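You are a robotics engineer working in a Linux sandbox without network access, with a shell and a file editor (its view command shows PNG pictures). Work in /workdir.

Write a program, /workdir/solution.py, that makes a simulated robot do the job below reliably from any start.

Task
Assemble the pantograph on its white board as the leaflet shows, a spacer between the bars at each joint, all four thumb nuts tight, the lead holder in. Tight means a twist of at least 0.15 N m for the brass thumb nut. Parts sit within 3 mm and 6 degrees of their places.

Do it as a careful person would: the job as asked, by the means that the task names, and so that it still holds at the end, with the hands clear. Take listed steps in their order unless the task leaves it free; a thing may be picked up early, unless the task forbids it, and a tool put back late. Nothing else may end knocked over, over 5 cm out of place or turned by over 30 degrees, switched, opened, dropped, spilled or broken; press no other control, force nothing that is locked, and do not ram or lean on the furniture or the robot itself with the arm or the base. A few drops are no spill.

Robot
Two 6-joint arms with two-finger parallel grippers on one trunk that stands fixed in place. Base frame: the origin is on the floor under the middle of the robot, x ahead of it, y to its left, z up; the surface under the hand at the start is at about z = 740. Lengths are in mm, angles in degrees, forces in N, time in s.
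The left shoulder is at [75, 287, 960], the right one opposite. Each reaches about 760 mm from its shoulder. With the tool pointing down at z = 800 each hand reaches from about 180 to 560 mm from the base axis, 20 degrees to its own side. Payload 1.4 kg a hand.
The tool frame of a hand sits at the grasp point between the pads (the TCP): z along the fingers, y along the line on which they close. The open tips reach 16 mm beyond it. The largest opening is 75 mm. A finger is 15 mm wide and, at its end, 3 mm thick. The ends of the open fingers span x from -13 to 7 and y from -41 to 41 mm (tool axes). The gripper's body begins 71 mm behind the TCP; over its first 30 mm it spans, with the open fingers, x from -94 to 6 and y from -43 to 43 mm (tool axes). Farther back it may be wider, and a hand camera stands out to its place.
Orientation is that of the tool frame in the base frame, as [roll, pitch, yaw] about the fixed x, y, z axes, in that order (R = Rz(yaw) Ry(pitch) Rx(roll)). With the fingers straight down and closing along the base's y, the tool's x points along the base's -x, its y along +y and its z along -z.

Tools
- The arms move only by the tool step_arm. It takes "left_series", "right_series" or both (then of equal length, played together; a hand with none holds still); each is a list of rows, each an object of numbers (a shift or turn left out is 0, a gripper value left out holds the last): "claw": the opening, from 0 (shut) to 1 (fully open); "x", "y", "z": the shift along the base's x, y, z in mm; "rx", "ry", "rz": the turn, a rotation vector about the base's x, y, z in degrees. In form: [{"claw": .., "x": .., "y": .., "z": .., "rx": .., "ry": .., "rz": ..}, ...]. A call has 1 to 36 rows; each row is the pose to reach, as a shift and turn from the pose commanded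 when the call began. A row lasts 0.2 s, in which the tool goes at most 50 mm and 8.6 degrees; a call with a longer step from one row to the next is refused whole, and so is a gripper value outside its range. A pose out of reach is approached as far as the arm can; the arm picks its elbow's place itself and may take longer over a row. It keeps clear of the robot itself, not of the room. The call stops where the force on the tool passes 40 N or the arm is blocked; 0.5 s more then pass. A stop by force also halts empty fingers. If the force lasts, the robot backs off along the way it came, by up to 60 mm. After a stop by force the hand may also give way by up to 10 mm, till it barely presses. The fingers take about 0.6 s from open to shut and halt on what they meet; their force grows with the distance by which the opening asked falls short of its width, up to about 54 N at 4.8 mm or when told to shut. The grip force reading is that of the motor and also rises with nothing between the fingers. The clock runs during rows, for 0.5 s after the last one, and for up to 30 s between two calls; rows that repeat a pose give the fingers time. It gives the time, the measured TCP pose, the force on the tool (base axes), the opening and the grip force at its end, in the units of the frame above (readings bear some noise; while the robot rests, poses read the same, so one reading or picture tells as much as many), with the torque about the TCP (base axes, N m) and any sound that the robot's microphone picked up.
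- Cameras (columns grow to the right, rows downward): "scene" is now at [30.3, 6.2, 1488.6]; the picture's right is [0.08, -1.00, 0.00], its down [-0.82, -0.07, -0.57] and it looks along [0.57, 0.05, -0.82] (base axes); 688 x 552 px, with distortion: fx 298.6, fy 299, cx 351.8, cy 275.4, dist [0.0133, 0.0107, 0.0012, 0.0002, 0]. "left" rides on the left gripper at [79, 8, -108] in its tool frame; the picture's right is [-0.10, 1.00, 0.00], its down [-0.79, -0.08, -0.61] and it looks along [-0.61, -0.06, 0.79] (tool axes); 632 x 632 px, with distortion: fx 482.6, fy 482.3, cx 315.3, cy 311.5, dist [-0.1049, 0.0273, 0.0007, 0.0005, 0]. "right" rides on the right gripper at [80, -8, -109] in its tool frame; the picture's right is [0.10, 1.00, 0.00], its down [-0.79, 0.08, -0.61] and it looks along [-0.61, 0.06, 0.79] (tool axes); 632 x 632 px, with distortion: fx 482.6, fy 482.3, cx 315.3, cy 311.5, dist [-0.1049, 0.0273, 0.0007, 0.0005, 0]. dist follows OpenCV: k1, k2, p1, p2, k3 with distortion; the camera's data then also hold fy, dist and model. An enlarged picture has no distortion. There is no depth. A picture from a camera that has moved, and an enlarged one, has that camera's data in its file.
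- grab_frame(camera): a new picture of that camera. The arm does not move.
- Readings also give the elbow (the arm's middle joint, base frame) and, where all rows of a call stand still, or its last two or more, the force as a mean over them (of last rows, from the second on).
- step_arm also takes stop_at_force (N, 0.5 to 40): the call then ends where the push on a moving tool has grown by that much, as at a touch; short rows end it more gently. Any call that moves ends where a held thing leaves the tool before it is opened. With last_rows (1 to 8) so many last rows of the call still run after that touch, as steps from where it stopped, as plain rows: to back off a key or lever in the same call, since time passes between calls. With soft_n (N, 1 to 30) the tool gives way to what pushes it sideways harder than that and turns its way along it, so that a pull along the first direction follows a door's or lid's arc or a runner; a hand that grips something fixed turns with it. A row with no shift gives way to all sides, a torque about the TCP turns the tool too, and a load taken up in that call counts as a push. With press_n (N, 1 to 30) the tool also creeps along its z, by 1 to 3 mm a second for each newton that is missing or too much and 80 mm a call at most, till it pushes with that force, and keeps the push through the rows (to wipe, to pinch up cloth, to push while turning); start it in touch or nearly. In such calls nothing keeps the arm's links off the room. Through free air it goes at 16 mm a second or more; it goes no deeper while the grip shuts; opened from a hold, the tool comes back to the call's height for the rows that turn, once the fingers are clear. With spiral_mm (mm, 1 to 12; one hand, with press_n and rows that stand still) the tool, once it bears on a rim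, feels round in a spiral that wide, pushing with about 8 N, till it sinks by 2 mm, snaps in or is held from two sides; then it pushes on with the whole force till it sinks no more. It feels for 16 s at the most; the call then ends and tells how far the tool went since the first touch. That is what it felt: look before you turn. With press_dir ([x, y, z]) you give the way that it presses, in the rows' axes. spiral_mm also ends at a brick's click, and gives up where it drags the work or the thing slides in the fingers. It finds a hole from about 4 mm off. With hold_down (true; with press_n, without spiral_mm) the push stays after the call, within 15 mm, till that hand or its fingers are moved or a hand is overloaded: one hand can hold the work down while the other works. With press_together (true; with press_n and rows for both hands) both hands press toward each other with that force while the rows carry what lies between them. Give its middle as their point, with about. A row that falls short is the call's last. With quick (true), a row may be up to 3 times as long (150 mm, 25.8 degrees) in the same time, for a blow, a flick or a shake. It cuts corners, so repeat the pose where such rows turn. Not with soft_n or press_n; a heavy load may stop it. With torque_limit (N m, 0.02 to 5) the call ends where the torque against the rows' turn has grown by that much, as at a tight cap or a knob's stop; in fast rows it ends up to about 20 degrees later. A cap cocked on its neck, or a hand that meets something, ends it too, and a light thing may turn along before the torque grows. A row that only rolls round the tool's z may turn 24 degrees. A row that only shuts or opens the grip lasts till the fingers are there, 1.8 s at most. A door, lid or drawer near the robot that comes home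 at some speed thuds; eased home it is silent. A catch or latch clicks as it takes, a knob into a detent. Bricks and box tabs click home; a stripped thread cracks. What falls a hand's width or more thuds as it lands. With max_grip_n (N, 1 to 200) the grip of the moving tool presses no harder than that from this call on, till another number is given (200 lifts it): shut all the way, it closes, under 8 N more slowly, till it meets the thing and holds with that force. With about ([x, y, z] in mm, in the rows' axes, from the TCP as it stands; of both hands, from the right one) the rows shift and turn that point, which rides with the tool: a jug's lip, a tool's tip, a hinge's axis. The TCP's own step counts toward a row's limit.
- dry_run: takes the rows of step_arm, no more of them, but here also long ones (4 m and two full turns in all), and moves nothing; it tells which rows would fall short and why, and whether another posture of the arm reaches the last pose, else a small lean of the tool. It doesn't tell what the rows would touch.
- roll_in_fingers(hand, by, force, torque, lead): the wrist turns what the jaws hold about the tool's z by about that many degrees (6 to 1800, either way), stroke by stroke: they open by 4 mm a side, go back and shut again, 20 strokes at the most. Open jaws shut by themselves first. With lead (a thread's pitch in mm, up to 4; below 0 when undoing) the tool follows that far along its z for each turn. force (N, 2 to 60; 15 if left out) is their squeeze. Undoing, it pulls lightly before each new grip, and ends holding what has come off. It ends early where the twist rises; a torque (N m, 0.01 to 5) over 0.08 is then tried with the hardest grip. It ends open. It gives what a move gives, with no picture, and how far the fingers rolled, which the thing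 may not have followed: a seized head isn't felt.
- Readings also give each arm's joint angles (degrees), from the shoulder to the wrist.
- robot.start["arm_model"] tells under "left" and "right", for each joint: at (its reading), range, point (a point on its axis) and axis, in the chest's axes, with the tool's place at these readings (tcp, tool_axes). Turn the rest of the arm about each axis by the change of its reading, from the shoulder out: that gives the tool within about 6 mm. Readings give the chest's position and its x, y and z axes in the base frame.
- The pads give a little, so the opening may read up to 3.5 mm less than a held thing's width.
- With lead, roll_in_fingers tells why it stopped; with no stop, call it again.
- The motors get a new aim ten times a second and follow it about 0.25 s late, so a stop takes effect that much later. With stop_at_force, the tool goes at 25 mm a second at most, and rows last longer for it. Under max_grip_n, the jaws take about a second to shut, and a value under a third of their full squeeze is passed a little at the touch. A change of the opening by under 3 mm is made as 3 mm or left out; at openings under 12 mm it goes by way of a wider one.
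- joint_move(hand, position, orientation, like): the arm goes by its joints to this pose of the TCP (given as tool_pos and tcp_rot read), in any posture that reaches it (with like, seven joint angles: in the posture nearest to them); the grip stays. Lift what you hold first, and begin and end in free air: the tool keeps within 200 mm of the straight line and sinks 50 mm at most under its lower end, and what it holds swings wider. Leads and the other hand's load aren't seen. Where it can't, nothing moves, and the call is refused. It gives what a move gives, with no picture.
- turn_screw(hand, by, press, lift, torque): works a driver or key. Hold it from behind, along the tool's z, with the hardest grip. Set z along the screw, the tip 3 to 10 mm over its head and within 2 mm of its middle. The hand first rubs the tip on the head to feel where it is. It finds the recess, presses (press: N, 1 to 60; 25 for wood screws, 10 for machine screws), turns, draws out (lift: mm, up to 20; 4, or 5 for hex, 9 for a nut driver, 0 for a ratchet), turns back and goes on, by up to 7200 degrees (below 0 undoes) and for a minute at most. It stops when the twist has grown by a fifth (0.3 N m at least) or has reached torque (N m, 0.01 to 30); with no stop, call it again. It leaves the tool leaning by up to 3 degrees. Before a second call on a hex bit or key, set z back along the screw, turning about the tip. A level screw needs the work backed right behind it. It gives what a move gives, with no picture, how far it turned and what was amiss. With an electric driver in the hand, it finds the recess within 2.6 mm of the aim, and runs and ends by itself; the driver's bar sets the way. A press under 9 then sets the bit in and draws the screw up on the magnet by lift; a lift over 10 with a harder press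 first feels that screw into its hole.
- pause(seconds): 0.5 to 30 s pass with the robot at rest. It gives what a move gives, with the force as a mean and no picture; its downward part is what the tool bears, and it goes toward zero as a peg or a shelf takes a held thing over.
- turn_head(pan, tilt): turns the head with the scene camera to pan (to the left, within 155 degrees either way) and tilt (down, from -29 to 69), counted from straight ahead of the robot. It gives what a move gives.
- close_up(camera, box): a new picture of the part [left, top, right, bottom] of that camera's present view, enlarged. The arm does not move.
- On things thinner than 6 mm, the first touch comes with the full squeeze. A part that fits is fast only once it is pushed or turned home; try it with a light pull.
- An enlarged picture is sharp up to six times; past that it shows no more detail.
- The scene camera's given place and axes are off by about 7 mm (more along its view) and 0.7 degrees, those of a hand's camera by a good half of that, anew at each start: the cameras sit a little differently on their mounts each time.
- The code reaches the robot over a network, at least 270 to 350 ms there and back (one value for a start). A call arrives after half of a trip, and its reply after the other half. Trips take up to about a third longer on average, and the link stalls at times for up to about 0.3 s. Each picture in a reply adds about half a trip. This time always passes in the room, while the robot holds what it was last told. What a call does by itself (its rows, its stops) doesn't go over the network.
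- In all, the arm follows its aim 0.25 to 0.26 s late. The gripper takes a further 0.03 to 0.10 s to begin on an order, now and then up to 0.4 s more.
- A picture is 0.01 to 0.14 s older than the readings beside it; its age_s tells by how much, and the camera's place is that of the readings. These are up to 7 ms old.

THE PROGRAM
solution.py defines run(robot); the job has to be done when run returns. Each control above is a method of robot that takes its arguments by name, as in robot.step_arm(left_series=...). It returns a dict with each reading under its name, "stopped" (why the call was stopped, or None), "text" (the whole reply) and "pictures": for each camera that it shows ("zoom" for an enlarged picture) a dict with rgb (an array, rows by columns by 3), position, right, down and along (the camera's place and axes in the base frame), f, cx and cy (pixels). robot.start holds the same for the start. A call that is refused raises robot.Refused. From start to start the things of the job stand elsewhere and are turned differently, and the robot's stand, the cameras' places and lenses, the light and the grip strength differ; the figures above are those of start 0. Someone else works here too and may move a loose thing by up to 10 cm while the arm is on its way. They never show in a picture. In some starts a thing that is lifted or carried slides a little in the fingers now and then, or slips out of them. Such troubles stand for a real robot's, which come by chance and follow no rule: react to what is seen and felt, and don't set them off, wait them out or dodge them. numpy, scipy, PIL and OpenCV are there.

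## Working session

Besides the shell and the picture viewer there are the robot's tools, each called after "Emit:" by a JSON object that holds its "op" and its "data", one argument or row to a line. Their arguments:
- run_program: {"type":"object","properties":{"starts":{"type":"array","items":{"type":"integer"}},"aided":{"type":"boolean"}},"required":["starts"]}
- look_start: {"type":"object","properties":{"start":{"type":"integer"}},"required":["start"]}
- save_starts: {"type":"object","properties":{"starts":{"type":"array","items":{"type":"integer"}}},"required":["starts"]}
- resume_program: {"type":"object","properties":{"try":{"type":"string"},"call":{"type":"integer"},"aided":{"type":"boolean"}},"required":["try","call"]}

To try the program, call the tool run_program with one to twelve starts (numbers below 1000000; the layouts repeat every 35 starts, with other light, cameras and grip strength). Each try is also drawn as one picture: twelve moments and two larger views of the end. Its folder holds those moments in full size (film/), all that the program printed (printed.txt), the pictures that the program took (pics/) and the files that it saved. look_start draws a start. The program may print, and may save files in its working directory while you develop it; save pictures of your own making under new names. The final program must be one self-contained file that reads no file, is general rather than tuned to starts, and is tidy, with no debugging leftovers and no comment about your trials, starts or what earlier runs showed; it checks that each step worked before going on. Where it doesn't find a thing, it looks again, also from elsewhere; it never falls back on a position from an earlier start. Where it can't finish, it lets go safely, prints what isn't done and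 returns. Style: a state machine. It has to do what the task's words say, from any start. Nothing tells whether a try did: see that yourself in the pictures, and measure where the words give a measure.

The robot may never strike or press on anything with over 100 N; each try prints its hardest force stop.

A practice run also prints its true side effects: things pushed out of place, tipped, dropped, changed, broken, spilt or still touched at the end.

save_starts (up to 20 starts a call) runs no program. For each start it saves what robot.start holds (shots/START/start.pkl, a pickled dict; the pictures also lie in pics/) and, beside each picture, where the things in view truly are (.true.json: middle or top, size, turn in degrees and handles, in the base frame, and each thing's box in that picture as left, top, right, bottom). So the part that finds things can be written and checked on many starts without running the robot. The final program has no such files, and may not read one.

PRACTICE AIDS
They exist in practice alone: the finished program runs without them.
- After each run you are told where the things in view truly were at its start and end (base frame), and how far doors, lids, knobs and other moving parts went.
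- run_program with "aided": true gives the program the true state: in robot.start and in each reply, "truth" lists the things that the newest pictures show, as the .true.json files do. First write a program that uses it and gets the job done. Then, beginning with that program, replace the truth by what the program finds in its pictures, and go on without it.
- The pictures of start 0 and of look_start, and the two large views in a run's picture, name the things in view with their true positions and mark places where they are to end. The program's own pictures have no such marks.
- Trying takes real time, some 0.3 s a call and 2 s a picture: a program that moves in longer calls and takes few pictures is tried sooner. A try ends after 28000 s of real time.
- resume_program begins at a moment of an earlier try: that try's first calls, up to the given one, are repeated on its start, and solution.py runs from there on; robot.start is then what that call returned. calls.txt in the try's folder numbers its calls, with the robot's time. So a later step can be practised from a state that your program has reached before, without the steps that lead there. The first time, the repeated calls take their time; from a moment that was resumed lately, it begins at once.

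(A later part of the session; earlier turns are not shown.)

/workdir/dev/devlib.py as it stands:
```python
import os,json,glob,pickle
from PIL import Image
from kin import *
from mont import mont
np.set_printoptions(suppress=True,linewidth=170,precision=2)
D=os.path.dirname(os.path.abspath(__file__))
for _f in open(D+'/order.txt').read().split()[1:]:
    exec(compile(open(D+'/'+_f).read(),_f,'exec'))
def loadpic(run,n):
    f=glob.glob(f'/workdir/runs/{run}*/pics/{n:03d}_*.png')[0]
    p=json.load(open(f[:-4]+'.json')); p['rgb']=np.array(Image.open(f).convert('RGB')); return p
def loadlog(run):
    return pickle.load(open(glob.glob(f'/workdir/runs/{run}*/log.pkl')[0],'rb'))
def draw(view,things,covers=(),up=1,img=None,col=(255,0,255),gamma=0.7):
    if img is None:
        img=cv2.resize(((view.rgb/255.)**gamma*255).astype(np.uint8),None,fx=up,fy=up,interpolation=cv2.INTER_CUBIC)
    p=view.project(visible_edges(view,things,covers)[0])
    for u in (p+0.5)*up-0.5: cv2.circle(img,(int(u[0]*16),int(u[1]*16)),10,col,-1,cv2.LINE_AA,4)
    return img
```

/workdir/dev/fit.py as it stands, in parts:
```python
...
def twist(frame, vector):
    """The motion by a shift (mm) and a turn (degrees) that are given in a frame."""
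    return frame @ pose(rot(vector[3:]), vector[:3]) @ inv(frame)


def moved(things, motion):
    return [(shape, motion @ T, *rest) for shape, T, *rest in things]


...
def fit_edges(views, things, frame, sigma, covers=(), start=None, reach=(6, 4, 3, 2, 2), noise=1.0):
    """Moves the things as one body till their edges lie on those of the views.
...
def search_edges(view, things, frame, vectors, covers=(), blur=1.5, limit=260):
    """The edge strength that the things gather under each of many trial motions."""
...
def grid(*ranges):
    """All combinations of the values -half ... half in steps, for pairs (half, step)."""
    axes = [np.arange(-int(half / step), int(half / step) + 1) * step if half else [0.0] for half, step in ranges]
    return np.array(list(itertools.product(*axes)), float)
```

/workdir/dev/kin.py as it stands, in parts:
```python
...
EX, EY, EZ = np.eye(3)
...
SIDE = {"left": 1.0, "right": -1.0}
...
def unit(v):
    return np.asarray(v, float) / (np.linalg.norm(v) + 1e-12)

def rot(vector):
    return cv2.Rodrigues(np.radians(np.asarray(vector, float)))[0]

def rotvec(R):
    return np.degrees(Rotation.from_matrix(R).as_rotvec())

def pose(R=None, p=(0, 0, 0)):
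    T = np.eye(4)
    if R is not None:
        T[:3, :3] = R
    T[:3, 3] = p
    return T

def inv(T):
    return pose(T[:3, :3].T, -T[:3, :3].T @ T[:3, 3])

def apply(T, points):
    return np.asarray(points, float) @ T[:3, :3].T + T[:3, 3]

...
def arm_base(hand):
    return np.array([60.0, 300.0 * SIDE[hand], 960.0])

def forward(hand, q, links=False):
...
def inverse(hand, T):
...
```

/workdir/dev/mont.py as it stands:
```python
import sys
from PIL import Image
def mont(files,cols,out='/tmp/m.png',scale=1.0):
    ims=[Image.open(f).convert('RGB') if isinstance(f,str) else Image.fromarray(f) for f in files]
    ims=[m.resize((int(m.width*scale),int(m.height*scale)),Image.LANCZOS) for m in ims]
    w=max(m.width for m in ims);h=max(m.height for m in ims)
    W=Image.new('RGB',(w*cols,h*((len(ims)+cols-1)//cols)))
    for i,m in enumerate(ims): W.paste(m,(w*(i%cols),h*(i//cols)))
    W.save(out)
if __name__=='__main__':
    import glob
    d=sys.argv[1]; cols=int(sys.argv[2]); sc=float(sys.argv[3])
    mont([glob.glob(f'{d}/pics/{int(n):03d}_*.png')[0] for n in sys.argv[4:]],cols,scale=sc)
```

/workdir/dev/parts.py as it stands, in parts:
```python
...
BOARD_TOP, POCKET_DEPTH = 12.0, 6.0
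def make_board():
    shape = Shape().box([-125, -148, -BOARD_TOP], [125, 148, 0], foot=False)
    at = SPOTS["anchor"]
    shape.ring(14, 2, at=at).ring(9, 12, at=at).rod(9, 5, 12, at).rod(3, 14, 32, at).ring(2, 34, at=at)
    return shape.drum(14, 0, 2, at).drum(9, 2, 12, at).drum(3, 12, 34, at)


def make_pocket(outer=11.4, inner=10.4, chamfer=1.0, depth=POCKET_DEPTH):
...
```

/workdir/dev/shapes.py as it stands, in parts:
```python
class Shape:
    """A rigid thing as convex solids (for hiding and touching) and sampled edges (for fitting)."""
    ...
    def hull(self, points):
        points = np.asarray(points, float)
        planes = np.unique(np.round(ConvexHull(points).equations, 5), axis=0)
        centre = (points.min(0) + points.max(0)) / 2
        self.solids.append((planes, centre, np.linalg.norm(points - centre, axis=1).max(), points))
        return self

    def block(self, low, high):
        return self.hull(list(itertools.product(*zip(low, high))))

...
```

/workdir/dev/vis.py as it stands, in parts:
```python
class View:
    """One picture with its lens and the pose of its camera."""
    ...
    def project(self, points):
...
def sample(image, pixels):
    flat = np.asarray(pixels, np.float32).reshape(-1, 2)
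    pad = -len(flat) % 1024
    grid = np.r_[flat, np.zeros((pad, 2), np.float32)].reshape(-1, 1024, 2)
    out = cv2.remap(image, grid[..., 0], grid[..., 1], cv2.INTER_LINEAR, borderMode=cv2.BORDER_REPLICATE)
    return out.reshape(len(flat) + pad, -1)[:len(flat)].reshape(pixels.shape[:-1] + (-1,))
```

Emit:
{"op": "run_program", "data": {
  "starts": [10,3],
  "aided": true
}}

```text
start 10: the program ran to its end; ended at 290 s after 216 calls; force stops 0; side effects: none; picture: runs/007_start10/film.png
truly, at the start (base frame, mm): pantograph board middle [430.0, 3.0, 763.0], turned -88.0 degrees; long brown bar middle [453.0, 275.0, 764.0], turned 0.0 degrees; short pale bar middle [453.0, 335.0, 764.0], turned 0.0 degrees; long blue bar middle [453.0, 393.0, 764.0], turned 0.0 degrees; short pale bar middle [453.0, 217.0, 764.0], turned 0.0 degrees; black pivot middle [258.0, -418.0, 750.0], turned 86.0 degrees; white spacer middle [428.0, -225.0, 759.0], turned -90.0 degrees; black pivot middle [579.0, -288.0, 772.0], turned -165.0 degrees; white spacer middle [428.0, -280.0, 759.0], turned -90.0 degrees; black pivot middle [544.0, -192.0, 772.0], turned 56.0 degrees; white spacer middle [428.0, -335.0, 759.0], turned -90.0 degrees; red tracer pivot middle [549.0, -239.0, 772.0], turned -66.0 degrees; white spacer middle [428.0, -390.0, 759.0], turned -90.0 degrees; green pencil socket middle [486.0, -380.0, 769.0], turned 113.0 degrees; orange lead holder middle [570.0, -335.0, 803.0], turned -90.0 degrees; brass thumb nut middle [348.0, -225.0, 755.0], turned -90.0 degrees
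truly, at the end (base frame, mm): pantograph board middle [430.0, 3.0, 763.0], turned -88.0 degrees; long brown bar middle [453.0, 275.0, 764.0], turned 0.0 degrees; short pale bar middle [453.0, 335.0, 764.0], turned 0.0 degrees; long blue bar middle [453.0, 393.0, 764.0], turned 0.0 degrees; short pale bar middle [453.0, 217.0, 764.0], turned 0.0 degrees; black pivot middle [258.0, -418.0, 750.0], turned 86.0 degrees; white spacer middle [428.0, -225.0, 759.0], turned -90.0 degrees; black pivot middle [579.0, -288.0, 772.0], turned -165.0 degrees; white spacer middle [428.0, -280.0, 759.0], turned -90.0 degrees; black pivot middle [544.0, -192.0, 772.0], turned 56.0 degrees; white spacer middle [428.0, -335.0, 759.0], turned -90.0 degrees; red tracer pivot middle [549.0, -239.0, 772.0], turned -66.0 degrees; white spacer middle [428.0, -390.0, 759.0], turned -90.0 degrees; green pencil socket middle [486.0, -380.0, 769.0], turned 113.0 degrees; orange lead holder middle [570.0, -335.0, 803.0], turned -90.0 degrees; brass thumb nut middle [348.0, -225.0, 755.0], turned -90.0 degrees
66.1 884.5] err [0.4 1.5 1.8] [-0.2 -0.3 -0.2] q [ 42.2  59.6  36.6  64.3  81.8 -23. ] F [-2.7, -2.5, -1.0] gap 75.0 0.1 None t 254.8
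right cmd [ 339.5 -101.7  829.3] err [ 0.  -0.1 -0.2] [-0.1  0.1 -0.2] q [ 33.4  20.7 114.8  36.8  72.6 -65.5] F [2.2, 2.2, -0.5] gap 75.0 0.1 None t 257.9
right cmd [359.9  14.1 861.2] err [-0.7  0.3 -1.2] [0.1 0.1 0.1] q [46.4 41.  75.3 54.6 89.9  0. ] F [1.2, 2.2, 0.1] gap 75.0 0.1 None t 261.6
right cmd [379.4  16.3 865.3] err [-0.8  2.   0.3] [ 0.3 -0.2  0.4] q [43.5 45.3 66.6 61.1 94.2 33.1] F [-2.6, -2.7, -1.1] gap 75.0 0.0 None t 264.6
right cmd [348.1 -76.7 888.9] err [-0.3 -1.2 -1.1] [-0.1  0.2  0.2] q [34.1 24.1 95.5 57.9 95.9 65.5] F [1.3, 1.4, -0.6] gap 75.0 0.1 None t 267.6
right cmd [348.1 -76.7 888.9] err [-0.7 -0.9 -0.5] [-0.   0.2  0.3] q [33.9 23.4 96.4 57.6 95.8 69.3] F [-0.6, -0.6, -0.2] gap 75.0 0.2 None t 269.2
right cmd [348.1 -76.7 888.9] err [-0.4  0.1  0.6] [ 0.  -0.2 -0.4] q [34.3 23.8 95.5 57.9 96.  66.3] F [-2.0, -1.3, 0.0] gap 75.0 0.1 None t 270.2
right cmd [348.1 -76.7 888.9] err [ 0.2 -0.2 -0. ] [ 0.2 -0.  -0.3] q [34.3 24.6 94.7 58.1 95.8 62.3] F [1.1, 0.8, -0.6] gap 75.0 0.1 None t 271.9
right cmd [348.1 -76.7 888.9] err [-0.6 -0.5 -0.8] [0.1 0.3 0.3] q [34.1 24.2 95.4 58.  95.7 65.4] F [1.2, 0.7, -0.5] gap 75.0 0.0 None t 273.0
right cmd [351.2 -71.6 888.9] err [-0.2 -0.5  0.4] [0.2 0.1 0.3] q [34.5 25.1 93.7 58.5 95.7 65.8] F [-1.9, -1.6, 0.4] gap 75.0 0.0 None t 274.5
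right cmd [348.1 -76.7 888.9] err [-0.7 -0.2 -1.2] [-0.   0.3  0.1] q [34.1 24.2 95.4 58.  95.7 65.7] F [-0.4, 0.5, -0.4] gap 75.0 0.0 None t 275.6
right cmd [344.9 -81.8 888.9] err [-0.1 -0.  -0. ] [-0.   0.3  0. ] q [33.7 23.1 96.7 57.7 95.7 65.4] F [2.1, 1.9, 0.4] gap 75.0 0.1 None t 277.2
right cmd [348.1 -76.7 888.9] err [ 0.1 -0.5  1.2] [0.2 0.1 0.2] q [34.  23.9 95.3 58.  95.7 65.5] F [-2.0, -1.1, -1.0] gap 75.0 0.1 None t 278.4
right cmd [320.5  33.8 828. ] err [-0.3 -0.9  1.3] [-0.  -0.3 -0.2] q [45.3 48.7 71.3 63.6 85.1 53.7] F [-1.4, -1.7, -0.3] gap 75.0 0.0 None t 280.9
right cmd [358.9  19.8 877.4] err [-1.3  0.2  0.1] [-0.1  0.  -0.2] q [44.7 47.1 61.1 69.5 91.4 30.5] F [-1.6, -1.1, -0.6] gap 75.0 0.0 None t 283.5
right cmd [323.   17.8 900. ] err [-0.8 -1.2 -0.8] [-0.2  0.2  0.1] q [47.6 39.5 69.4 69.1 91.4 33.1] F [2.8, 2.5, 0.7] gap 75.0 0.1 None t 285.3
right cmd [ 240. -480.  960.] err [-1.9 -1.5 -0.9] [-0.2  0.1 -0.2] q [-45.4   1.1 107.5  66.2  90.2  -0.2] F [-1.7, 0.8, -1.0] gap 75.0 0.1 None t 289.6

start 3: the program ran to its end; ended at 291 s after 216 calls; force stops 0; side effects: none; picture: runs/007_start3/film.png
truly, at the start (base frame, mm): pantograph board middle [502.0, 156.0, 763.0], turned -91.0 degrees; long brown bar middle [503.0, 425.0, 764.0], turned 0.0 degrees; short pale bar middle [503.0, 485.0, 764.0], turned 0.0 degrees; long blue bar middle [503.0, 543.0, 764.0], turned 0.0 degrees; short pale bar middle [503.0, 367.0, 764.0], turned 0.0 degrees; black pivot middle [463.0, -39.0, 772.0], turned 151.0 degrees; white spacer middle [478.0, -75.0, 759.0], turned -90.0 degrees; black pivot middle [581.0, -185.0, 772.0], turned -104.0 degrees; white spacer middle [478.0, -130.0, 759.0], turned -90.0 degrees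; black pivot middle [577.0, -2.0, 756.0], turned 8.0 degrees; white spacer middle [478.0, -185.0, 759.0], turned -90.0 degrees; red tracer pivot middle [575.0, -127.0, 772.0], turned 178.0 degrees; white spacer middle [478.0, -240.0, 759.0], turned -90.0 degrees; green pencil socket middle [442.0, -87.0, 769.0], turned -100.0 degrees; orange lead holder middle [621.0, -185.0, 803.0], turned -90.0 degrees; brass thumb nut middle [398.0, -75.0, 755.0], turned -90.0 degrees
truly, at the end (base frame, mm): pantograph board middle [502.0, 156.0, 763.0], turned -91.0 degrees; long brown bar middle [503.0, 425.0, 764.0], turned 0.0 degrees; short pale bar middle [503.0, 485.0, 764.0], turned 0.0 degrees; long blue bar middle [503.0, 543.0, 764.0], turned 0.0 degrees; short pale bar middle [503.0, 367.0, 764.0], turned 0.0 degrees; black pivot middle [463.0, -39.0, 772.0], turned 151.0 degrees; white spacer middle [478.0, -75.0, 759.0], turned -90.0 degrees; black pivot middle [581.0, -185.0, 772.0], turned -104.0 degrees; white spacer middle [478.0, -130.0, 759.0], turned -90.0 degrees; black pivot middle [577.0, -2.0, 756.0], turned 8.0 degrees; white spacer middle [478.0, -185.0, 759.0], turned -90.0 degrees; red tracer pivot middle [575.0, -127.0, 772.0], turned 178.0 degrees; white spacer middle [478.0, -240.0, 759.0], turned -90.0 degrees; green pencil socket middle [442.0, -87.0, 769.0], turned -100.0 degrees; orange lead holder middle [621.0, -185.0, 803.0], turned -90.0 degrees; brass thumb nut middle [398.0, -75.0, 755.0], turned -90.0 degrees
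 0.3] q [43.2 66.8 35.9 76.4 91.5 51.2] F [-2.4, -2.3, 0.1] gap 75.0 0.1 None t 249.2
right cmd [475.5  73.8 825.3] err [ 0.3  0.2 -0.9] [-0.1 -0.2 -0.3] q [ 38.6  58.8  53.8  44.2  69.  -40.3] F [-1.0, -0.4, -0.5] gap 75.0 0.1 None t 254.0
right cmd [442.5  87.2 868.5] err [-0.1  0.   1.2] [0.1 0.1 0.2] q [ 49.9  51.6  57.6  47.8 115.5  45.4] F [-2.8, -3.0, -0.3] gap 75.0 0.0 None t 258.7
right cmd [460.4  93.4 856.1] err [ 0.7 -0.2  2. ] [ 0.2 -0.2 -0.4] q [ 41.1  61.   41.7  56.   68.3 -43.8] F [-3.3, -2.6, -1.1] gap 75.0 0.1 None t 263.5
right cmd [391.6  89.4 829.2] err [-1.1 -0.6 -0.3] [0.1 0.1 0.3] q [50.2 40.3 88.3 19.3 93.3  5.5] F [1.6, 1.8, 0.0] gap 75.0 0.0 None t 266.7
right cmd [391.6  89.4 829.2] err [-0.5  0.3  0.1] [-0.  -0.1  0.3] q [50.  40.3 88.3 19.2 93.4  9.1] F [3.1, 3.1, -0.5] gap 75.0 0.0 None t 268.3
right cmd [391.6  89.4 829.2] err [-0.   0.1  0.1] [ 0.3 -0.  -0.1] q [50.2 40.4 88.1 19.2 93.5  5.8] F [-0.8, -1.6, 0.5] gap 75.0 0.2 None t 269.4
right cmd [391.6  89.4 829.2] err [-0.2  0.9 -0. ] [ 0.3  0.  -0.2] q [50.7 40.5 87.8 19.4 93.7  2.3] F [-0.6, -4.4, -0.1] gap 75.0 0.1 None t 271.1
right cmd [391.6  89.4 829.2] err [-0.2  0.8 -0. ] [-0.1 -0.2  0.1] q [50.4 40.5 87.9 19.4 93.7  5.6] F [2.2, 2.1, -0.3] gap 75.0 0.0 None t 272.2
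right cmd [387.5  93.7 829.2] err [-0.   1.   0.7] [ 0.2 -0.2  0. ] q [51.1 40.6 87.6 19.5 94.   6.3] F [0.4, -0.1, 0.2] gap 75.0 0.0 None t 273.8
right cmd [391.6  89.4 829.2] err [-0.5 -0.1 -1.2] [-0.1 -0.1 -0.1] q [50.4 40.5 88.  19.4 93.8  5.9] F [1.9, 2.4, -0.2] gap 75.0 0.0 None t 275.0
right cmd [395.8  85.1 829.2] err [ 0.2  0.  -1.4] [-0.1 -0.1 -0.2] q [49.6 40.5 88.  19.3 93.4  5.1] F [0.4, 0.1, -0.1] gap 75.0 0.0 None t 276.6
right cmd [391.6  89.4 829.2] err [-0.   0.5 -0.6] [ 0.  -0.1  0.1] q [50.3 40.6 87.9 19.3 93.6  5.6] F [-1.3, -0.7, 0.5] gap 75.0 0.1 None t 277.6
right cmd [397.   49.2 863.6] err [-0.6  0.4  0.2] [ 0.  -0.   0.2] q [ 48.8  40.2  77.1  43.2 107.7  40.6] F [1.0, 2.5, -0.3] gap 75.0 0.1 None t 280.6
right cmd [461.2 154.6 888.9] err [-0.1 -1.8 -1.5] [-0.1 -0.1 -0.4] q [49.8 63.7 32.4 49.9 97.8 11.1] F [-2.4, -4.3, -0.3] gap 75.0 0.0 None t 283.5
right cmd [415.1 139.2 900. ] err [ 0.6 -0.7  1.9] [-0.  0.  0.] q [52.6 47.6 59.1 39.6 99.  13.1] F [2.6, 3.8, 0.4] gap 75.0 0.1 None t 285.4
right cmd [ 240. -480.  960.] err [ 0.3 -1.5 -1.5] [-0.  -0.1 -0.2] q [-4.530e+01  1.500e+00  1.073e+02  6.610e+01  8.990e+01 -1.000e-01] F [-1.6, 1.2, -1.4] gap 75.0 0.1 None t 290.6
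```

```bash
ls /workdir/runs
```

```text
003_start9
004_start9
005_start10
006_start10
007_start10
007_start3
```

```bash
cd /workdir/dev && ls -la ../runs/007_start10 ../runs/007_start3 | grep -v png; sed -n 3,8p ../runs/007_start10/printed.txt | cut -c1-400; cat > a1.py <<'E'
from devlib import *
import sys,time
def board_things(B,pk=None):
    pk=pk or make_pocket()
    return [(make_board(),B)]+[(pk,B@pose(None,[*SPOTS[k],0])) for k in SPOTS if k!='anchor']
run,B=[('007_start10',pose(rot(EZ*2),[430,3,752])),('007_start3',pose(rot(EZ*-1),[502,156,752]))][int(sys.argv[1])]
log=loadlog(run)
th=board_things(B)
out=[];res=[]
for e in log:
    if e['tag'][0] not in SIDE: continue
    h=e['tag'][0]; v=View(e['pic']); 
    M=pose(Rotation.from_euler('xyz',e['r'][h+'_tcp_rot'],degrees=True).as_matrix(),e['r'][h+'_tool_pos'])
    gr=Shape()
    for s in (1,-1): gr.hull([[x,s*y,z] for x,y,z in [(5,37,16),(-5,37,16),(5,41,16),(-5,41,16),(6,37,-71),(-94,37,-71),(6,64,-65),(-94,64,-65)]])
    gr.block([-94,-64,-100],[6,64,-62])
    cov=[(gr,M,3.0)]
    F=pose(v.camera[:3,:3],M[:3,3])
    t=time.time()
    G=grid((20,2),(20,2),(8,8),(0,1),(0,1),(6,2))
    s=search_edges(v,th,F,G,cov,blur=3.0,limit=150)
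    best=None
    for k in np.argsort(-s)[:4]:
        f=fit_edges([v],th,F,np.array([9,9,9,5,5,5.]),cov,start=G[k],reach=(14,10,8,6,4,3,2,2))
        if best is None or f.support>best.support: best=f
    f=best
    C=inv(f.motion)@v.told
    res.append((h,e['tag'][1],v.told,C,f.support,f.spread,M))
    D=inv(M)@inv(f.motion)@M
    print(h,e['tag'][1],D[:3,3],rotvec(D[:3,:3]),f.spread,round(f.support,2),f.count)
    out.append(draw(v,moved(th,f.motion),cov))
pickle.dump(res,open(f'cal_{run}.pkl','wb'))
mont(out[:3]+out[44:47],3,scale=0.8)
E
python3 a1.py 0 > /tmp/a0.txt; head -24 /tmp/a0.txt; sed -n 43,60p /tmp/a0.txt
```

```text
../runs/007_start10:
total 108852
drwxr-xr-x 4 agent agent      4096 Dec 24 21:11 .
drwxr-xr-x 8 agent agent      4096 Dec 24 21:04 ..
-rw-r--r-- 1 agent agent      4514 Jan  1  1970 calls.txt
drwxr-xr-x 2 agent agent      4096 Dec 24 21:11 film
-rw-r--r-- 1 agent agent 110264217 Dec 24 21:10 log.pkl
drwxr-xr-x 2 agent agent     12288 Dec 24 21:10 pics
-rw-r--r-- 1 agent agent     18370 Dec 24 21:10 printed.txt
-rw-r--r-- 1 agent agent      6374 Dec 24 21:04 solution.py

../runs/007_start3:
total 108932
drwxr-xr-x 4 agent agent      4096 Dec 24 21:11 .
drwxr-xr-x 8 agent agent      4096 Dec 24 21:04 ..
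-rw-r--r-- 1 agent agent      4523 Jan  1  1970 calls.txt
drwxr-xr-x 2 agent agent      4096 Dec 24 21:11 film
-rw-r--r-- 1 agent agent 110264217 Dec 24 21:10 log.pkl
drwxr-xr-x 2 agent agent     12288 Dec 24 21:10 pics
-rw-r--r-- 1 agent agent     18487 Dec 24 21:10 printed.txt
-rw-r--r-- 1 agent agent      6374 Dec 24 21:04 solution.py
dict_keys(['stopped', 'text', 'taken', 'truth', 'pictures']) taken
left cmd [402.1 102.1 834.4] err [2.9 0.6 0.3] [-0.3 -0.4 -0.1] q [25.8 35.9 90.2 51.2 93.3 58.4] F [-1.6, 0.7, 0.0] gap 75.0 0.0 None t 15.0
left cmd [386.2  75.1 851.6] err [ 0.8 -0.5  0.6] [ 0.  -0.2  0. ] q [33.6 51.6 61.4 75.5 89.2  5.9] F [-0.6, 1.8, 0.2] gap 75.0 0.0 None t 18.8
left cmd [445.6  11.4 846.4] err [-0.   0.2  0.9] [-0.2  0.2 -0.2] q [34.3 61.3 41.8 74.1 91.9 37.6] F [1.2, -0.8, -0.4] gap 75.0 0.0 None t 21.5
left cmd [445.1 -45.3 856.5] err [-0.2  0.9  0.7] [-0.   0.1 -0.4] q [ 47.6  53.6  55.6  59.8 121.5  69.4] F [1.4, -0.7, 0.5] gap 75.0 0.1 None t 24.4
left cmd [440.5  12.1 843. ] err [ 0.9 -0.5  0.5] [0.1 0.  0.2] q [ 31.8  37.6  88.   32.5  64.  -47.4] F [-3.8, 1.6, -0.3] gap 75.0 0.0 None t 29.8
left  [-2.87 -0.01  2.52] [ 1.33  0.45 -1.75] [0.13 0.12 0.11 0.06 0.05 0.04] 0.96 633
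left  [-2.49  0.31  4.32] [ 1.56 -0.57 -1.99] [0.17 0.21 0.11 0.09 0.07 0.05] 0.93 394
left  [-3.06  1.38  4.11] [ 1.16  0.48 -1.87] [0.15 0.16 0.09 0.07 0.04 0.04] 0.94 350
left  [-2.3   0.98  6.55] [ 0.25  1.9  -0.95] [0.14 0.12 0.13 0.05 0.05 0.03] 0.91 579
left  [ 4.47 -4.49 -0.05] [ 0.95 -0.52 -1.32] [0.14 0.06 0.08 0.03 0.04 0.03] 0.95 718
left  [-1.47  2.44  6.55] [ 0.98  0.83 -1.49] [0.26 0.27 0.18 0.09 0.09 0.04] 0.87 366
left rep [-2.43  1.59  8.  ] [ 1.19  1.18 -1.22] [0.23 0.24 0.18 0.08 0.08 0.04] 0.88 362
left rep [-1.61  2.35  7.07] [ 0.9   0.77 -1.56] [0.24 0.26 0.17 0.09 0.09 0.04] 0.88 359
left rep [-1.65  2.77  6.82] [ 0.92  0.85 -1.51] [0.27 0.27 0.18 0.09 0.09 0.04] 0.87 364
left rep [0.08 0.89 6.35] [ 1.11  1.02 -1.2 ] [0.42 0.45 0.32 0.14 0.12 0.05] 0.85 364
left  [ 4.58 -2.56  0.01] [ 1.02 -0.51 -1.52] [0.16 0.1  0.13 0.04 0.04 0.04] 0.91 498
left  [ 1.98 -3.06  1.04] [ 1.13  0.19 -1.35] [0.25 0.18 0.21 0.06 0.07 0.04] 0.82 479
left  [-2.77 -0.46  2.77] [ 1.37  0.27 -1.68] [0.22 0.13 0.16 0.06 0.11 0.03] 0.98 288
left  [ 0.43 -0.21  3.28] [ 1.12  0.41 -1.61] [0.18 0.15 0.13 0.05 0.05 0.04] 0.92 548
left  [3.62 0.94 5.48] [ 0.64  0.54 -1.23] [0.23 0.24 0.28 0.09 0.07 0.06] 0.95 373
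left  [ 4.83 -0.11  4.35] [ 0.72  0.56 -0.96] [0.18 0.11 0.14 0.04 0.05 0.03] 0.97 500
left rep [4.72 1.53 2.94] [ 0.8   0.72 -1.  ] [0.22 0.18 0.25 0.05 0.06 0.03] 0.91 510
left rep [3.45 2.66 2.43] [ 0.76  0.75 -1.19] [0.2  0.14 0.18 0.04 0.06 0.03] 0.91 509
left rep [3.16 2.01 4.59] [ 0.56  0.5  -1.25] [0.18 0.11 0.14 0.04 0.06 0.03] 0.97 506
left rep [ 4.64 -0.21  4.36] [ 0.67  0.54 -0.99] [0.18 0.11 0.14 0.04 0.06 0.03] 0.96 507
left  [ 1.77 -4.    4.05] [ 0.7   0.31 -1.45] [0.2  0.3  0.18 0.09 0.06 0.05] 0.82 411
left  [2.75 0.86 3.41] [ 0.72  0.4  -1.49] [0.17 0.13 0.11 0.04 0.04 0.04] 0.86 567
left  [ 4.67 -3.75  1.93] [ 1.12 -0.26 -1.33] [0.2  0.14 0.19 0.07 0.07 0.03] 0.99 545
left  [ 2.67 -1.89  4.64] [ 1.58 -0.59 -1.71] [0.26 0.27 0.16 0.12 0.15 0.12] 0.84 336
right  [17.45 -3.77  1.77] [-1.8   3.2   1.92] [0.18 0.21 0.23 0.12 0.07 0.04] 0.9 579
right  [ 7.64 -7.27  6.84] [ 1.6   2.93 -0.19] [0.32 0.24 0.23 0.07 0.08 0.04] 0.81 392
right  [ 4.57 -5.49  1.2 ] [0.29 3.4  1.53] [0.27 0.28 0.13 0.1  0.08 0.04] 0.78 397
right  [11.69  2.94  0.6 ] [-2.99  0.54  1.8 ] [0.3  0.2  0.19 0.09 0.09 0.05] 0.79 416
right  [17.5   0.68  2.82] [-3.8   2.66  1.91] [0.15 0.1  0.24 0.07 0.09 0.03] 0.88 1004
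right  [-1.56 -4.09  0.62] [1.92 2.61 1.63] [0.2  0.16 0.11 0.06 0.07 0.03] 0.78 448
right rep [-3.2  -5.11 -0.01] [1.84 2.55 1.89] [0.19 0.17 0.11 0.06 0.07 0.03] 0.77 448
right rep [-2.41 -4.94 -0.  ] [1.93 2.62 1.77] [0.19 0.18 0.11 0.06 0.07 0.04] 0.76 446
right rep [-1.35 -4.03  0.29] [1.91 2.58 1.65] [0.19 0.16 0.11 0.06 0.07 0.03] 0.77 449
right rep [-3.57 -5.74  0.04] [1.86 2.58 1.95] [0.19 0.16 0.11 0.06 0.07 0.03] 0.79 445
right  [14.37 -3.14  1.18] [-1.25  3.01  1.74] [0.18 0.12 0.11 0.04 0.05 0.03] 0.8 621
right  [15.53 -1.73  2.37] [-2.94  4.17  1.93] [0.21 0.18 0.28 0.11 0.12 0.05] 0.94 503
right  [11.48 -2.53  0.2 ] [-1.8   2.36  1.99] [0.1  0.11 0.08 0.04 0.04 0.03] 0.81 562
right  [-1.84 -0.06 -1.43] [2.8  2.45 2.  ] [0.22 0.1  0.09 0.05 0.08 0.04] 0.75 403
right  [18.04  4.23 -5.9 ] [-2.69  0.58  3.35] [0.15 0.15 0.24 0.06 0.06 0.04] 0.88 637
right  [ 7.95 -5.35 -3.56] [-0.79  4.58  2.09] [0.2  0.32 0.19 0.16 0.12 0.09] 0.64 302
right rep [11.92 -4.07  1.78] [0.59 1.84 1.98] [0.18 0.27 0.18 0.12 0.11 0.09] 0.73 298
right rep [11.82 -2.66  1.81] [0.45 1.71 1.73] [0.15 0.28 0.18 0.12 0.09 0.08] 0.72 308
```

View /tmp/m.png

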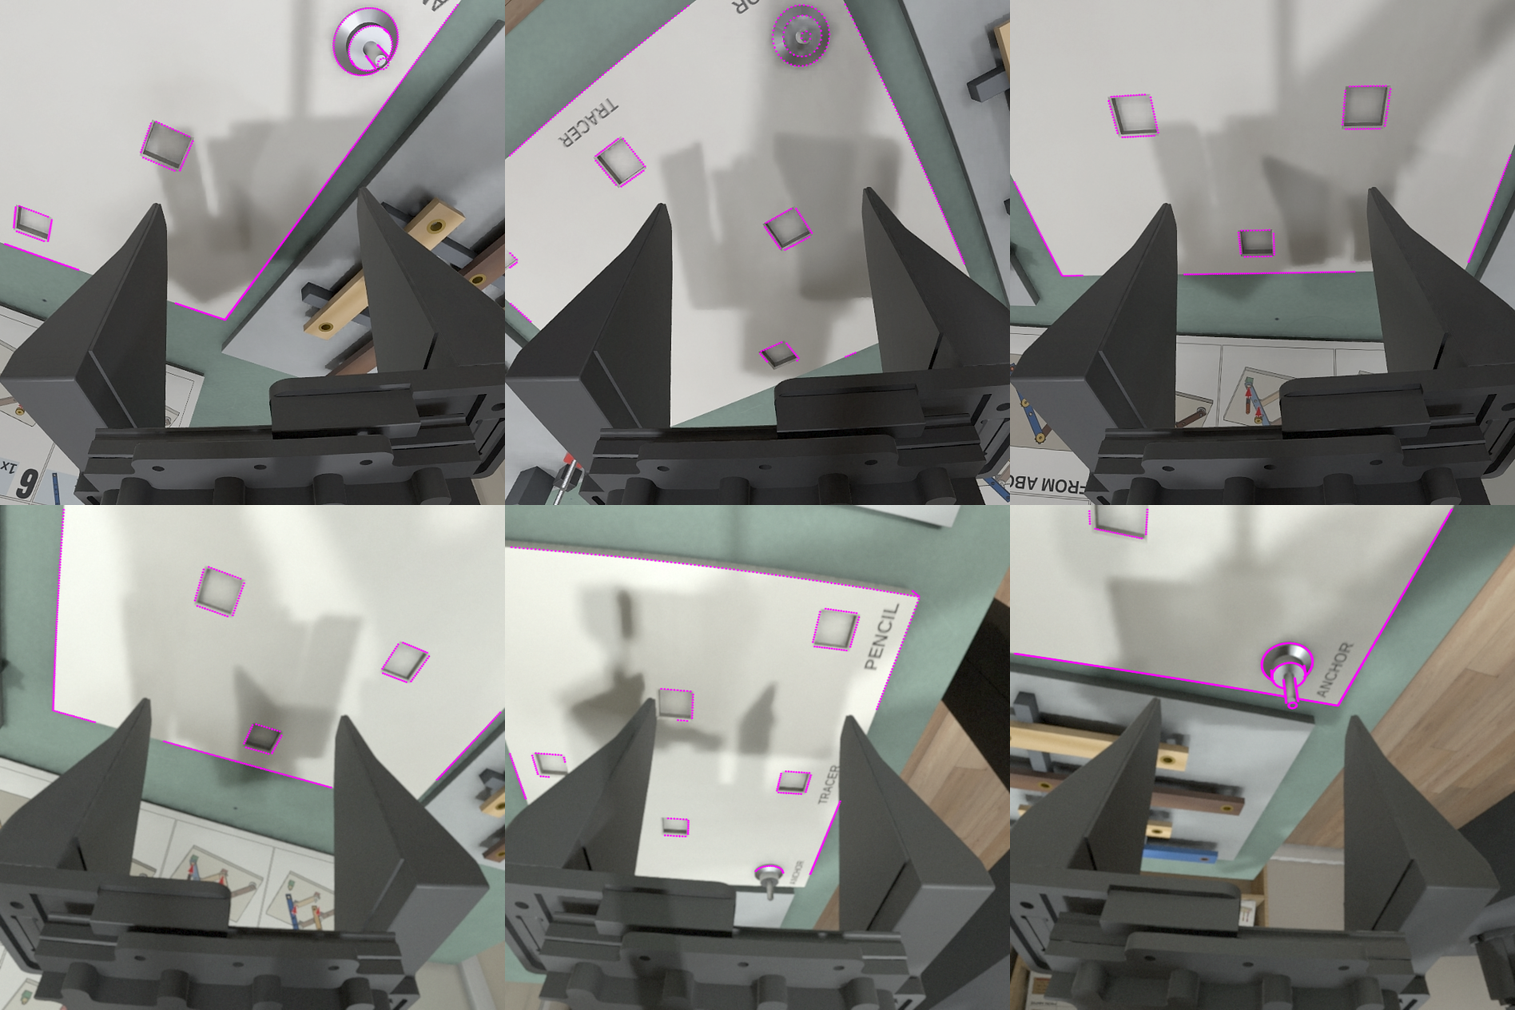

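```bash
cd /workdir/dev && python3 - <<'E'
import re
s=open('parts.py').read()
s=s.replace('shape = Shape().box([-125, -148, -BOARD_TOP], [125, 148, 0], foot=False)\n','shape = Shape().box([-125, -148, -BOARD_TOP], [125, 148, 0], foot=False)\n    shape.solids = []\n')
open('parts.py','w').write(s)
E
python3 a1.py 0 > /tmp/a0.txt & python3 a1.py 1 > /tmp/a1.txt; wait; cat > a2.py <<'E'
from devlib import *
import sys
def mount(h):
    s=SIDE[h]; al=unit([-0.609,-0.06*s,0.791]); r=unit([-0.098*s,0.995,0]); r=unit(r-al*(r@al))
    return np.c_[r,np.cross(al,r),al]
def torques(h,q):
    T,(sh,el,wr,ce)=forward(h,q,True)
    g=apply(T,[-40,0,-90])
    n=rot(EZ*-SIDE[h]*q[0])[:,1]; a5=rot(EZ*-SIDE[h]*q[0])@rot(EY*(q[1]+q[2]+q[3]))[:,0]*-SIDE[h]; a6=T[:3,2]*-SIDE[h]
    m=[(1.2,(sh+el)/2),(0.9,(el+wr)/2),(0.45,wr),(0.4,ce),(0.7,g)]
    def tq(p,ax,k): return sum(np.cross(c-p,-EZ*9.81e-3*w)@ax for w,c in m[k:])
    return np.array([0,tq(sh,n,0),tq(el,n,1),tq(wr,n,3),tq(ce,a5,4),tq(ce,a6,4)])
for run in ('007_start10','007_start3'):
  res=pickle.load(open(f'cal_{run}.pkl','rb'))
  for h in SIDE:
    R=[r for r in res if r[0]==h and r[4]>0.7 and r[5][:3].max()<0.45]
    mt=inv(R[0][6])@R[0][2]
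    Q=[inverse(h,r[2]@inv(mt))[0] for r in R]; TQ=[torques(h,q) for q in Q]
    def pred(x,q,tq):
        return twist(pose(None,[450,0,750]),x[12:18])@forward(h,q+x[:6]+x[18:24]*tq+x[24:30]*np.tanh(tq/0.05)+x[30:36]*np.radians(q-Q[0]))@twist(np.eye(4),x[6:12])
    for name,sg in [('offs',[3]*6+[4,4,4,.5,.5,.5]+[1,1,.3,.01,.01,.5]+[1e-4]*18),('+grav',[3]*6+[4,4,4,.5,.5,.5]+[1,1,.3,.01,.01,.5]+[1]*6+[1e-4]*12),('+play',[3]*6+[4,4,4,.5,.5,.5]+[1,1,.3,.01,.01,.5]+[1]*6+[1]*6+[1e-4]*6),('+scale',[3]*6+[4,4,4,.5,.5,.5]+[1,1,.3,.01,.01,.5]+[1]*6+[1]*6+[1]*6),('+base',[3]*6+[4,4,4,.5,.5,.5]+[5,5,5,1,1,1]+[1]*6+[1]*6+[1e-4]*6)]:
        sg=np.array(sg)
        def err(x):
            return np.array([(lambda P,C:np.r_[C[:3,3]-P[:3,3],rotvec(C[:3,:3]@P[:3,:3].T)])(pred(x,q,tq),r[3]@inv(mt)) for q,tq,r in zip(Q,TQ,R)])
        o=least_squares(lambda y:np.r_[(err(y*sg)/[1,1,1,.25,.25,.25]).ravel(),y],np.zeros(36),loss='soft_l1',max_nfev=12)
        x=o.x*sg; E=err(x)
        print(run,h,len(R),name,'rms',np.sqrt((E**2).mean(0)))
        if name in('+play',): print('    off',x[:6],'mount',x[6:12],'base',x[12:18],'\n    grav',x[18:24],'play',x[24:30])
E
python3 a2.py
```

```text
007_start10 left 42 offs rms [0.85 0.82 0.95 0.22 0.16 0.2 ]
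007_start10 left 42 +grav rms [0.73 0.86 0.91 0.2  0.09 0.2 ]
007_start10 left 42 +play rms [0.71 0.82 0.92 0.19 0.09 0.2 ]
    off [-0.63 -0.11 -0.32 -1.2  -0.76  0.93] mount [-1.39 -2.46 -1.08  0.58 -0.22  0.  ] base [-0.85  0.6  -0.03  0.   -0.   -0.01] 
    grav [-0.    0.02  0.29  0.23 -0.05 -0.  ] play [ 0.   -0.01 -0.03  0.18  0.1  -0.05]
007_start10 left 42 +scale rms [0.7  0.83 0.91 0.19 0.09 0.19]
007_start10 left 42 +base rms [0.7  0.74 0.36 0.09 0.08 0.13]
007_start10 right 42 offs rms [0.89 1.2  0.97 0.26 0.18 0.18]
007_start10 right 42 +grav rms [0.68 0.93 0.68 0.21 0.14 0.17]
007_start10 right 42 +play rms [0.62 0.86 0.71 0.2  0.13 0.17]
    off [-0.48  0.51 -1.07  1.83 -0.84  1.32] mount [ 3.07  2.74 -4.54  0.13 -0.01  0.01] base [11.63 -1.57 -0.07 -0.   -0.    0.14] 
    grav [ 0.    0.01  0.37  0.19  0.08 -0.  ] play [-0.    0.07 -0.12  0.16  0.19 -0.01]
007_start10 right 42 +scale rms [0.56 0.79 0.73 0.22 0.13 0.19]
007_start10 right 42 +base rms [0.59 0.78 0.33 0.14 0.13 0.14]
007_start3 left 42 offs rms [1.3  1.02 1.14 0.36 0.17 0.16]
007_start3 left 42 +grav rms [2.   1.79 1.3  0.36 0.29 0.28]
007_start3 left 42 +play rms [1.76 1.7  1.32 0.37 0.32 0.27]
    off [ 0.25 -1.18  0.88 -3.69  0.56  3.56] mount [ 2.01 -0.98  0.87 -0.03 -0.17 -0.09] base [-0.2   0.02 -0.01 -0.   -0.    0.22] 
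    grav [-0.    0.01  0.46 -0.15  0.    0.  ] play [-0.   -0.13  0.1  -0.3   0.01  0.  ]
007_start3 left 42 +scale rms [1.47 1.32 1.01 0.32 0.32 0.53]
007_start3 left 42 +base rms [0.87 1.02 0.77 0.23 0.26 0.21]
007_start3 right 41 offs rms [1.17 1.66 1.05 0.14 0.16 0.16]
007_start3 right 41 +grav rms [1.22 1.73 1.23 0.16 0.18 0.16]
007_start3 right 41 +play rms [1.21 1.64 1.09 0.19 0.17 0.15]
    off [ 0.8   1.86 -0.56  1.35  3.31 -5.84] mount [-0.8  -1.14 -0.42 -0.09  0.17 -0.15] base [ 0.21  0.15  0.   -0.    0.    0.04] 
    grav [ 0.   -0.02 -0.25  0.28  0.01 -0.  ] play [-0.    0.21 -0.06  0.32  0.06 -0.  ]
007_start3 right 41 +scale rms [0.93 1.17 0.84 0.57 0.11 0.13]
007_start3 right 41 +base rms [0.89 1.06 0.51 0.28 0.11 0.13]
```

```bash
cd /workdir/dev && cat > a2.py <<'E'
from devlib import *
import sys
def torques(h,q):
    T,(sh,el,wr,ce)=forward(h,q,True)
    g=apply(T,[-40,0,-90])
    n=rot(EZ*-SIDE[h]*q[0])[:,1]; a5=rot(EZ*-SIDE[h]*q[0])@rot(EY*(q[1]+q[2]+q[3]))[:,0]*-SIDE[h]; a6=T[:3,2]*-SIDE[h]
    m=[(1.2,(sh+el)/2),(0.9,(el+wr)/2),(0.45,wr),(0.4,ce),(0.7,g)]
    def tq(p,ax,k): return sum(np.cross(c-p,-EZ*9.81e-3*w)@ax for w,c in m[k:])
    return np.array([0,tq(sh,n,0),tq(el,n,1),tq(wr,n,3),tq(ce,a5,4),tq(ce,a6,4)])
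def diff(C,P): return np.r_[C[:3,3]-P[:3,3],rotvec(C[:3,:3]@P[:3,:3].T)]
for run in ('007_start10','007_start3'):
  res=pickle.load(open(f'cal_{run}.pkl','rb'))
  for h in SIDE:
    R=[r for r in res if r[0]==h]; mt=inv(R[0][6])@R[0][2]
    Q=[inverse(h,r[2]@inv(mt))[0] for r in R]
    DQ=np.sign(np.diff(np.array([Q[0]]+Q),axis=0))*np.array([r[1]!='rep' for r in R])[:,None]
    good=[i for i,r in enumerate(R) if r[4]>0.7 and r[5][:3].max()<0.45]
    R=[R[i] for i in good];Q=[Q[i] for i in good];DQ=DQ[good]
    TQ=[torques(h,q) for q in Q]
    def pred(x,q,tq,dq):
        return twist(pose(None,arm_base(h)),x[12:18])@forward(h,q+x[:6]+x[18:24]*tq+x[24:30]*np.tanh(tq/0.05)+x[30:36]*dq)@twist(np.eye(4),x[6:12])
    A=[3]*6+[3,3,3,.4,.4,.4]; b0=[.5,.5,.3,.01,.01,.5]; b1=[5,5,5,1,1,1]; z=[1e-4]*6; o=[1]*6
    for name,sg in [('offs',A+b0+z+z+z),('+grav',A+b0+o+z+z),('+play',A+b0+o+o+z),('+dir',A+b0+o+o+o),('base',A+b1+z+z+z),('base+grav',A+b1+o+z+z),('all',A+b1+o+o+o)]:
        sg=np.array(sg); x=np.zeros(36); W=1/np.array([1,1,.5,.15,.15,.15])
        def err(x): return np.array([diff(r[3]@inv(mt),pred(x,q,tq,dq)) for q,tq,r,dq in zip(Q,TQ,R,DQ)])
        for it in range(2):
            E=err(x); J=np.stack([((E-err(x+1e-3*e))/1e-3*W).ravel() for e in np.eye(36)],1)
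            x=x+np.linalg.solve(J.T@J+np.diag(1/sg**2),J.T@(E*W).ravel()-x/sg**2)
        E=err(x)
        print(run,h,len(R),name,'rms',np.sqrt((E**2).mean(0)))
        if name in('all',): 
            print('    off',x[:6],'mount',x[6:12],'base',x[12:18],'\n    grav',x[18:24],'play',x[24:30],'dir',x[30:])
            JR=[]
            for q,e in zip(Q,E):
                Jq=np.stack([diff(forward(h,q+1e-3*k),forward(h,q))/1e-3 for k in np.eye(6)],1)
                JR.append(np.linalg.solve(Jq,e))
            print('    joint resid',np.std(JR,0))
E
python3 a2.py
```

```text
007_start10 left 42 offs rms [0.92 0.93 0.89 0.21 0.16 0.2 ]
007_start10 left 42 +grav rms [0.8  0.92 0.86 0.18 0.1  0.2 ]
007_start10 left 42 +play rms [0.79 0.88 0.87 0.18 0.1  0.2 ]
007_start10 left 42 +dir rms [0.74 0.8  0.86 0.17 0.1  0.18]
007_start10 left 42 base rms [0.71 0.74 0.39 0.12 0.13 0.13]
007_start10 left 42 base+grav rms [0.7  0.77 0.35 0.09 0.08 0.14]
007_start10 left 42 all rms [0.63 0.7  0.33 0.08 0.08 0.12]
    off [-0.54  0.54  0.05 -0.71 -1.51  1.18] mount [-2.05 -2.34 -2.08  0.6  -0.1   0.01] base [-1.2   1.97 -3.73  0.06 -1.22  0.06] 
    grav [ 0.    0.04  0.1   0.25  0.3  -0.01] play [ 0.    0.06  0.01  0.14  0.05 -0.11] dir [-0.08 -0.02  0.    0.01 -0.06 -0.03]
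    joint resid [0.11 0.12 0.24 0.21 0.08 0.07]
007_start10 right 42 offs rms [1.14 1.42 0.85 0.25 0.22 0.18]
007_start10 right 42 +grav rms [0.84 1.55 0.7  0.25 0.18 0.18]
007_start10 right 42 +play rms [0.81 1.5  0.71 0.25 0.19 0.18]
007_start10 right 42 +dir rms [0.86 1.46 0.71 0.23 0.18 0.18]
007_start10 right 42 base rms [0.56 0.78 0.37 0.18 0.17 0.14]
007_start10 right 42 base+grav rms [0.56 0.77 0.31 0.11 0.13 0.14]
007_start10 right 42 all rms [0.54 0.75 0.31 0.1  0.11 0.13]
    off [-0.21  0.54 -0.26  2.65 -1.55  1.47] mount [ 2.3   2.56 -5.48  0.18 -0.08 -0.01] base [14.06 -2.9  -6.45  0.11 -1.23 -0.02] 
    grav [ 0.    0.05  0.16  0.42  0.79 -0.  ] play [ 0.    0.06 -0.03  0.12  0.1  -0.03] dir [-0.05  0.    0.03  0.05 -0.03 -0.02]
    joint resid [0.13 0.3  0.59 0.4  0.11 0.13]
007_start3 left 42 offs rms [1.19 1.06 1.04 0.35 0.18 0.16]
007_start3 left 42 +grav rms [1.3  1.17 0.96 0.32 0.14 0.17]
007_start3 left 42 +play rms [1.3  1.18 0.96 0.32 0.14 0.17]
007_start3 left 42 +dir rms [1.28 1.15 0.93 0.32 0.13 0.16]
007_start3 left 42 base rms [0.51 0.89 0.44 0.18 0.14 0.12]
007_start3 left 42 base+grav rms [0.54 0.9  0.4  0.17 0.1  0.12]
007_start3 left 42 all rms [0.54 0.87 0.37 0.15 0.1  0.12]
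    off [ 0.02  0.13  0.03 -1.64  0.03  3.59] mount [ 1.31 -0.58  2.34  0.2  -0.09 -0.06] base [ -7.79   1.75 -10.01  -0.03  -1.88  -0.  ] 
    grav [ 0.    0.07  0.05  0.21 -0.15 -0.01] play [ 0.    0.01  0.    0.1   0.18 -0.14] dir [-0.05 -0.03 -0.01 -0.01 -0.03 -0.  ]
    joint resid [0.15 0.23 0.43 0.31 0.14 0.13]
007_start3 right 41 offs rms [0.92 1.24 0.9  0.14 0.12 0.16]
007_start3 right 41 +grav rms [0.92 1.25 0.82 0.15 0.11 0.16]
007_start3 right 41 +play rms [0.99 1.23 0.81 0.14 0.09 0.16]
007_start3 right 41 +dir rms [0.82 1.01 0.81 0.14 0.09 0.14]
007_start3 right 41 base rms [0.81 1.01 0.46 0.1  0.11 0.13]
007_start3 right 41 base+grav rms [0.81 0.99 0.44 0.1  0.09 0.13]
007_start3 right 41 all rms [0.71 0.81 0.41 0.09 0.07 0.1 ]
    off [ 0.91  1.64 -0.56  1.19  2.48 -5.45] mount [ 0.9  -0.33 -1.86 -0.02 -0.07 -0.09] base [ 5.75  2.61 -3.42  0.09 -1.51  0.1 ] 
    grav [ 0.    0.01 -0.    0.05  0.42 -0.01] play [ 0.    0.18 -0.06  0.54  0.09 -0.13] dir [-0.12 -0.02 -0.01 -0.02 -0.03  0.02]
    joint resid [0.11 0.26 0.54 0.35 0.09 0.05]
```

```bash
cd /workdir/dev && python3 - <<'E'
from devlib import *
log=loadlog('006')
def rdT(r,h): return pose(Rotation.from_euler('xyz',r[h+'_tcp_rot'],degrees=True).as_matrix(),r[h+'_tool_pos'])
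def rect(e,plane,x0,x1,z0,z1,s,off=0):
    v=View(e['pic']);T=rdT(e['r'],'right')
    g=np.stack(np.meshgrid(np.arange(x0,x1,s),np.arange(z0,z1,s)),-1)
    P=np.dstack([g[...,0],0*g[...,0]+off,g[...,1]]) if plane=='xz' else np.dstack([0*g[...,0]+off,g[...,0],g[...,1]])
    print(apply(inv(T),v.camera[:3,3]))
    im=sample(v.rgb,v.project(apply(T,P))); im=((im/255.)**0.6*255).astype(np.uint8).copy()
    st=10 if s<0.3 else 20
    for x in range(int(np.ceil(x0/st))*st,x1,st):
        u=int((x-x0)/s); im[::4,u]=(255,0,0); cv2.putText(im,str(x),(u+2,12),0,0.4,(0,0,255))
    for z in range(int(np.ceil(z0/st))*st,z1,st):
        u=int((z-z0)/s); im[u,::4]=(255,0,0); cv2.putText(im,str(z),(2,u-2),0,0.4,(0,0,255))
    return im
mont([rect(log[3],'xz',-100,20,-80,30,0.18),rect(log[1],'xz',-130,130,-230,30,0.42),rect(log[5],'yz',-60,60,-80,30,0.18),rect(log[6],'yz',-130,130,-230,30,0.42)],2)
E
```

```text
[-11.56 511.15   8.33]
[-14.45 510.93   8.65]
[-510.43   -9.52    8.29]
[-510.67  -10.13    9.67]
```

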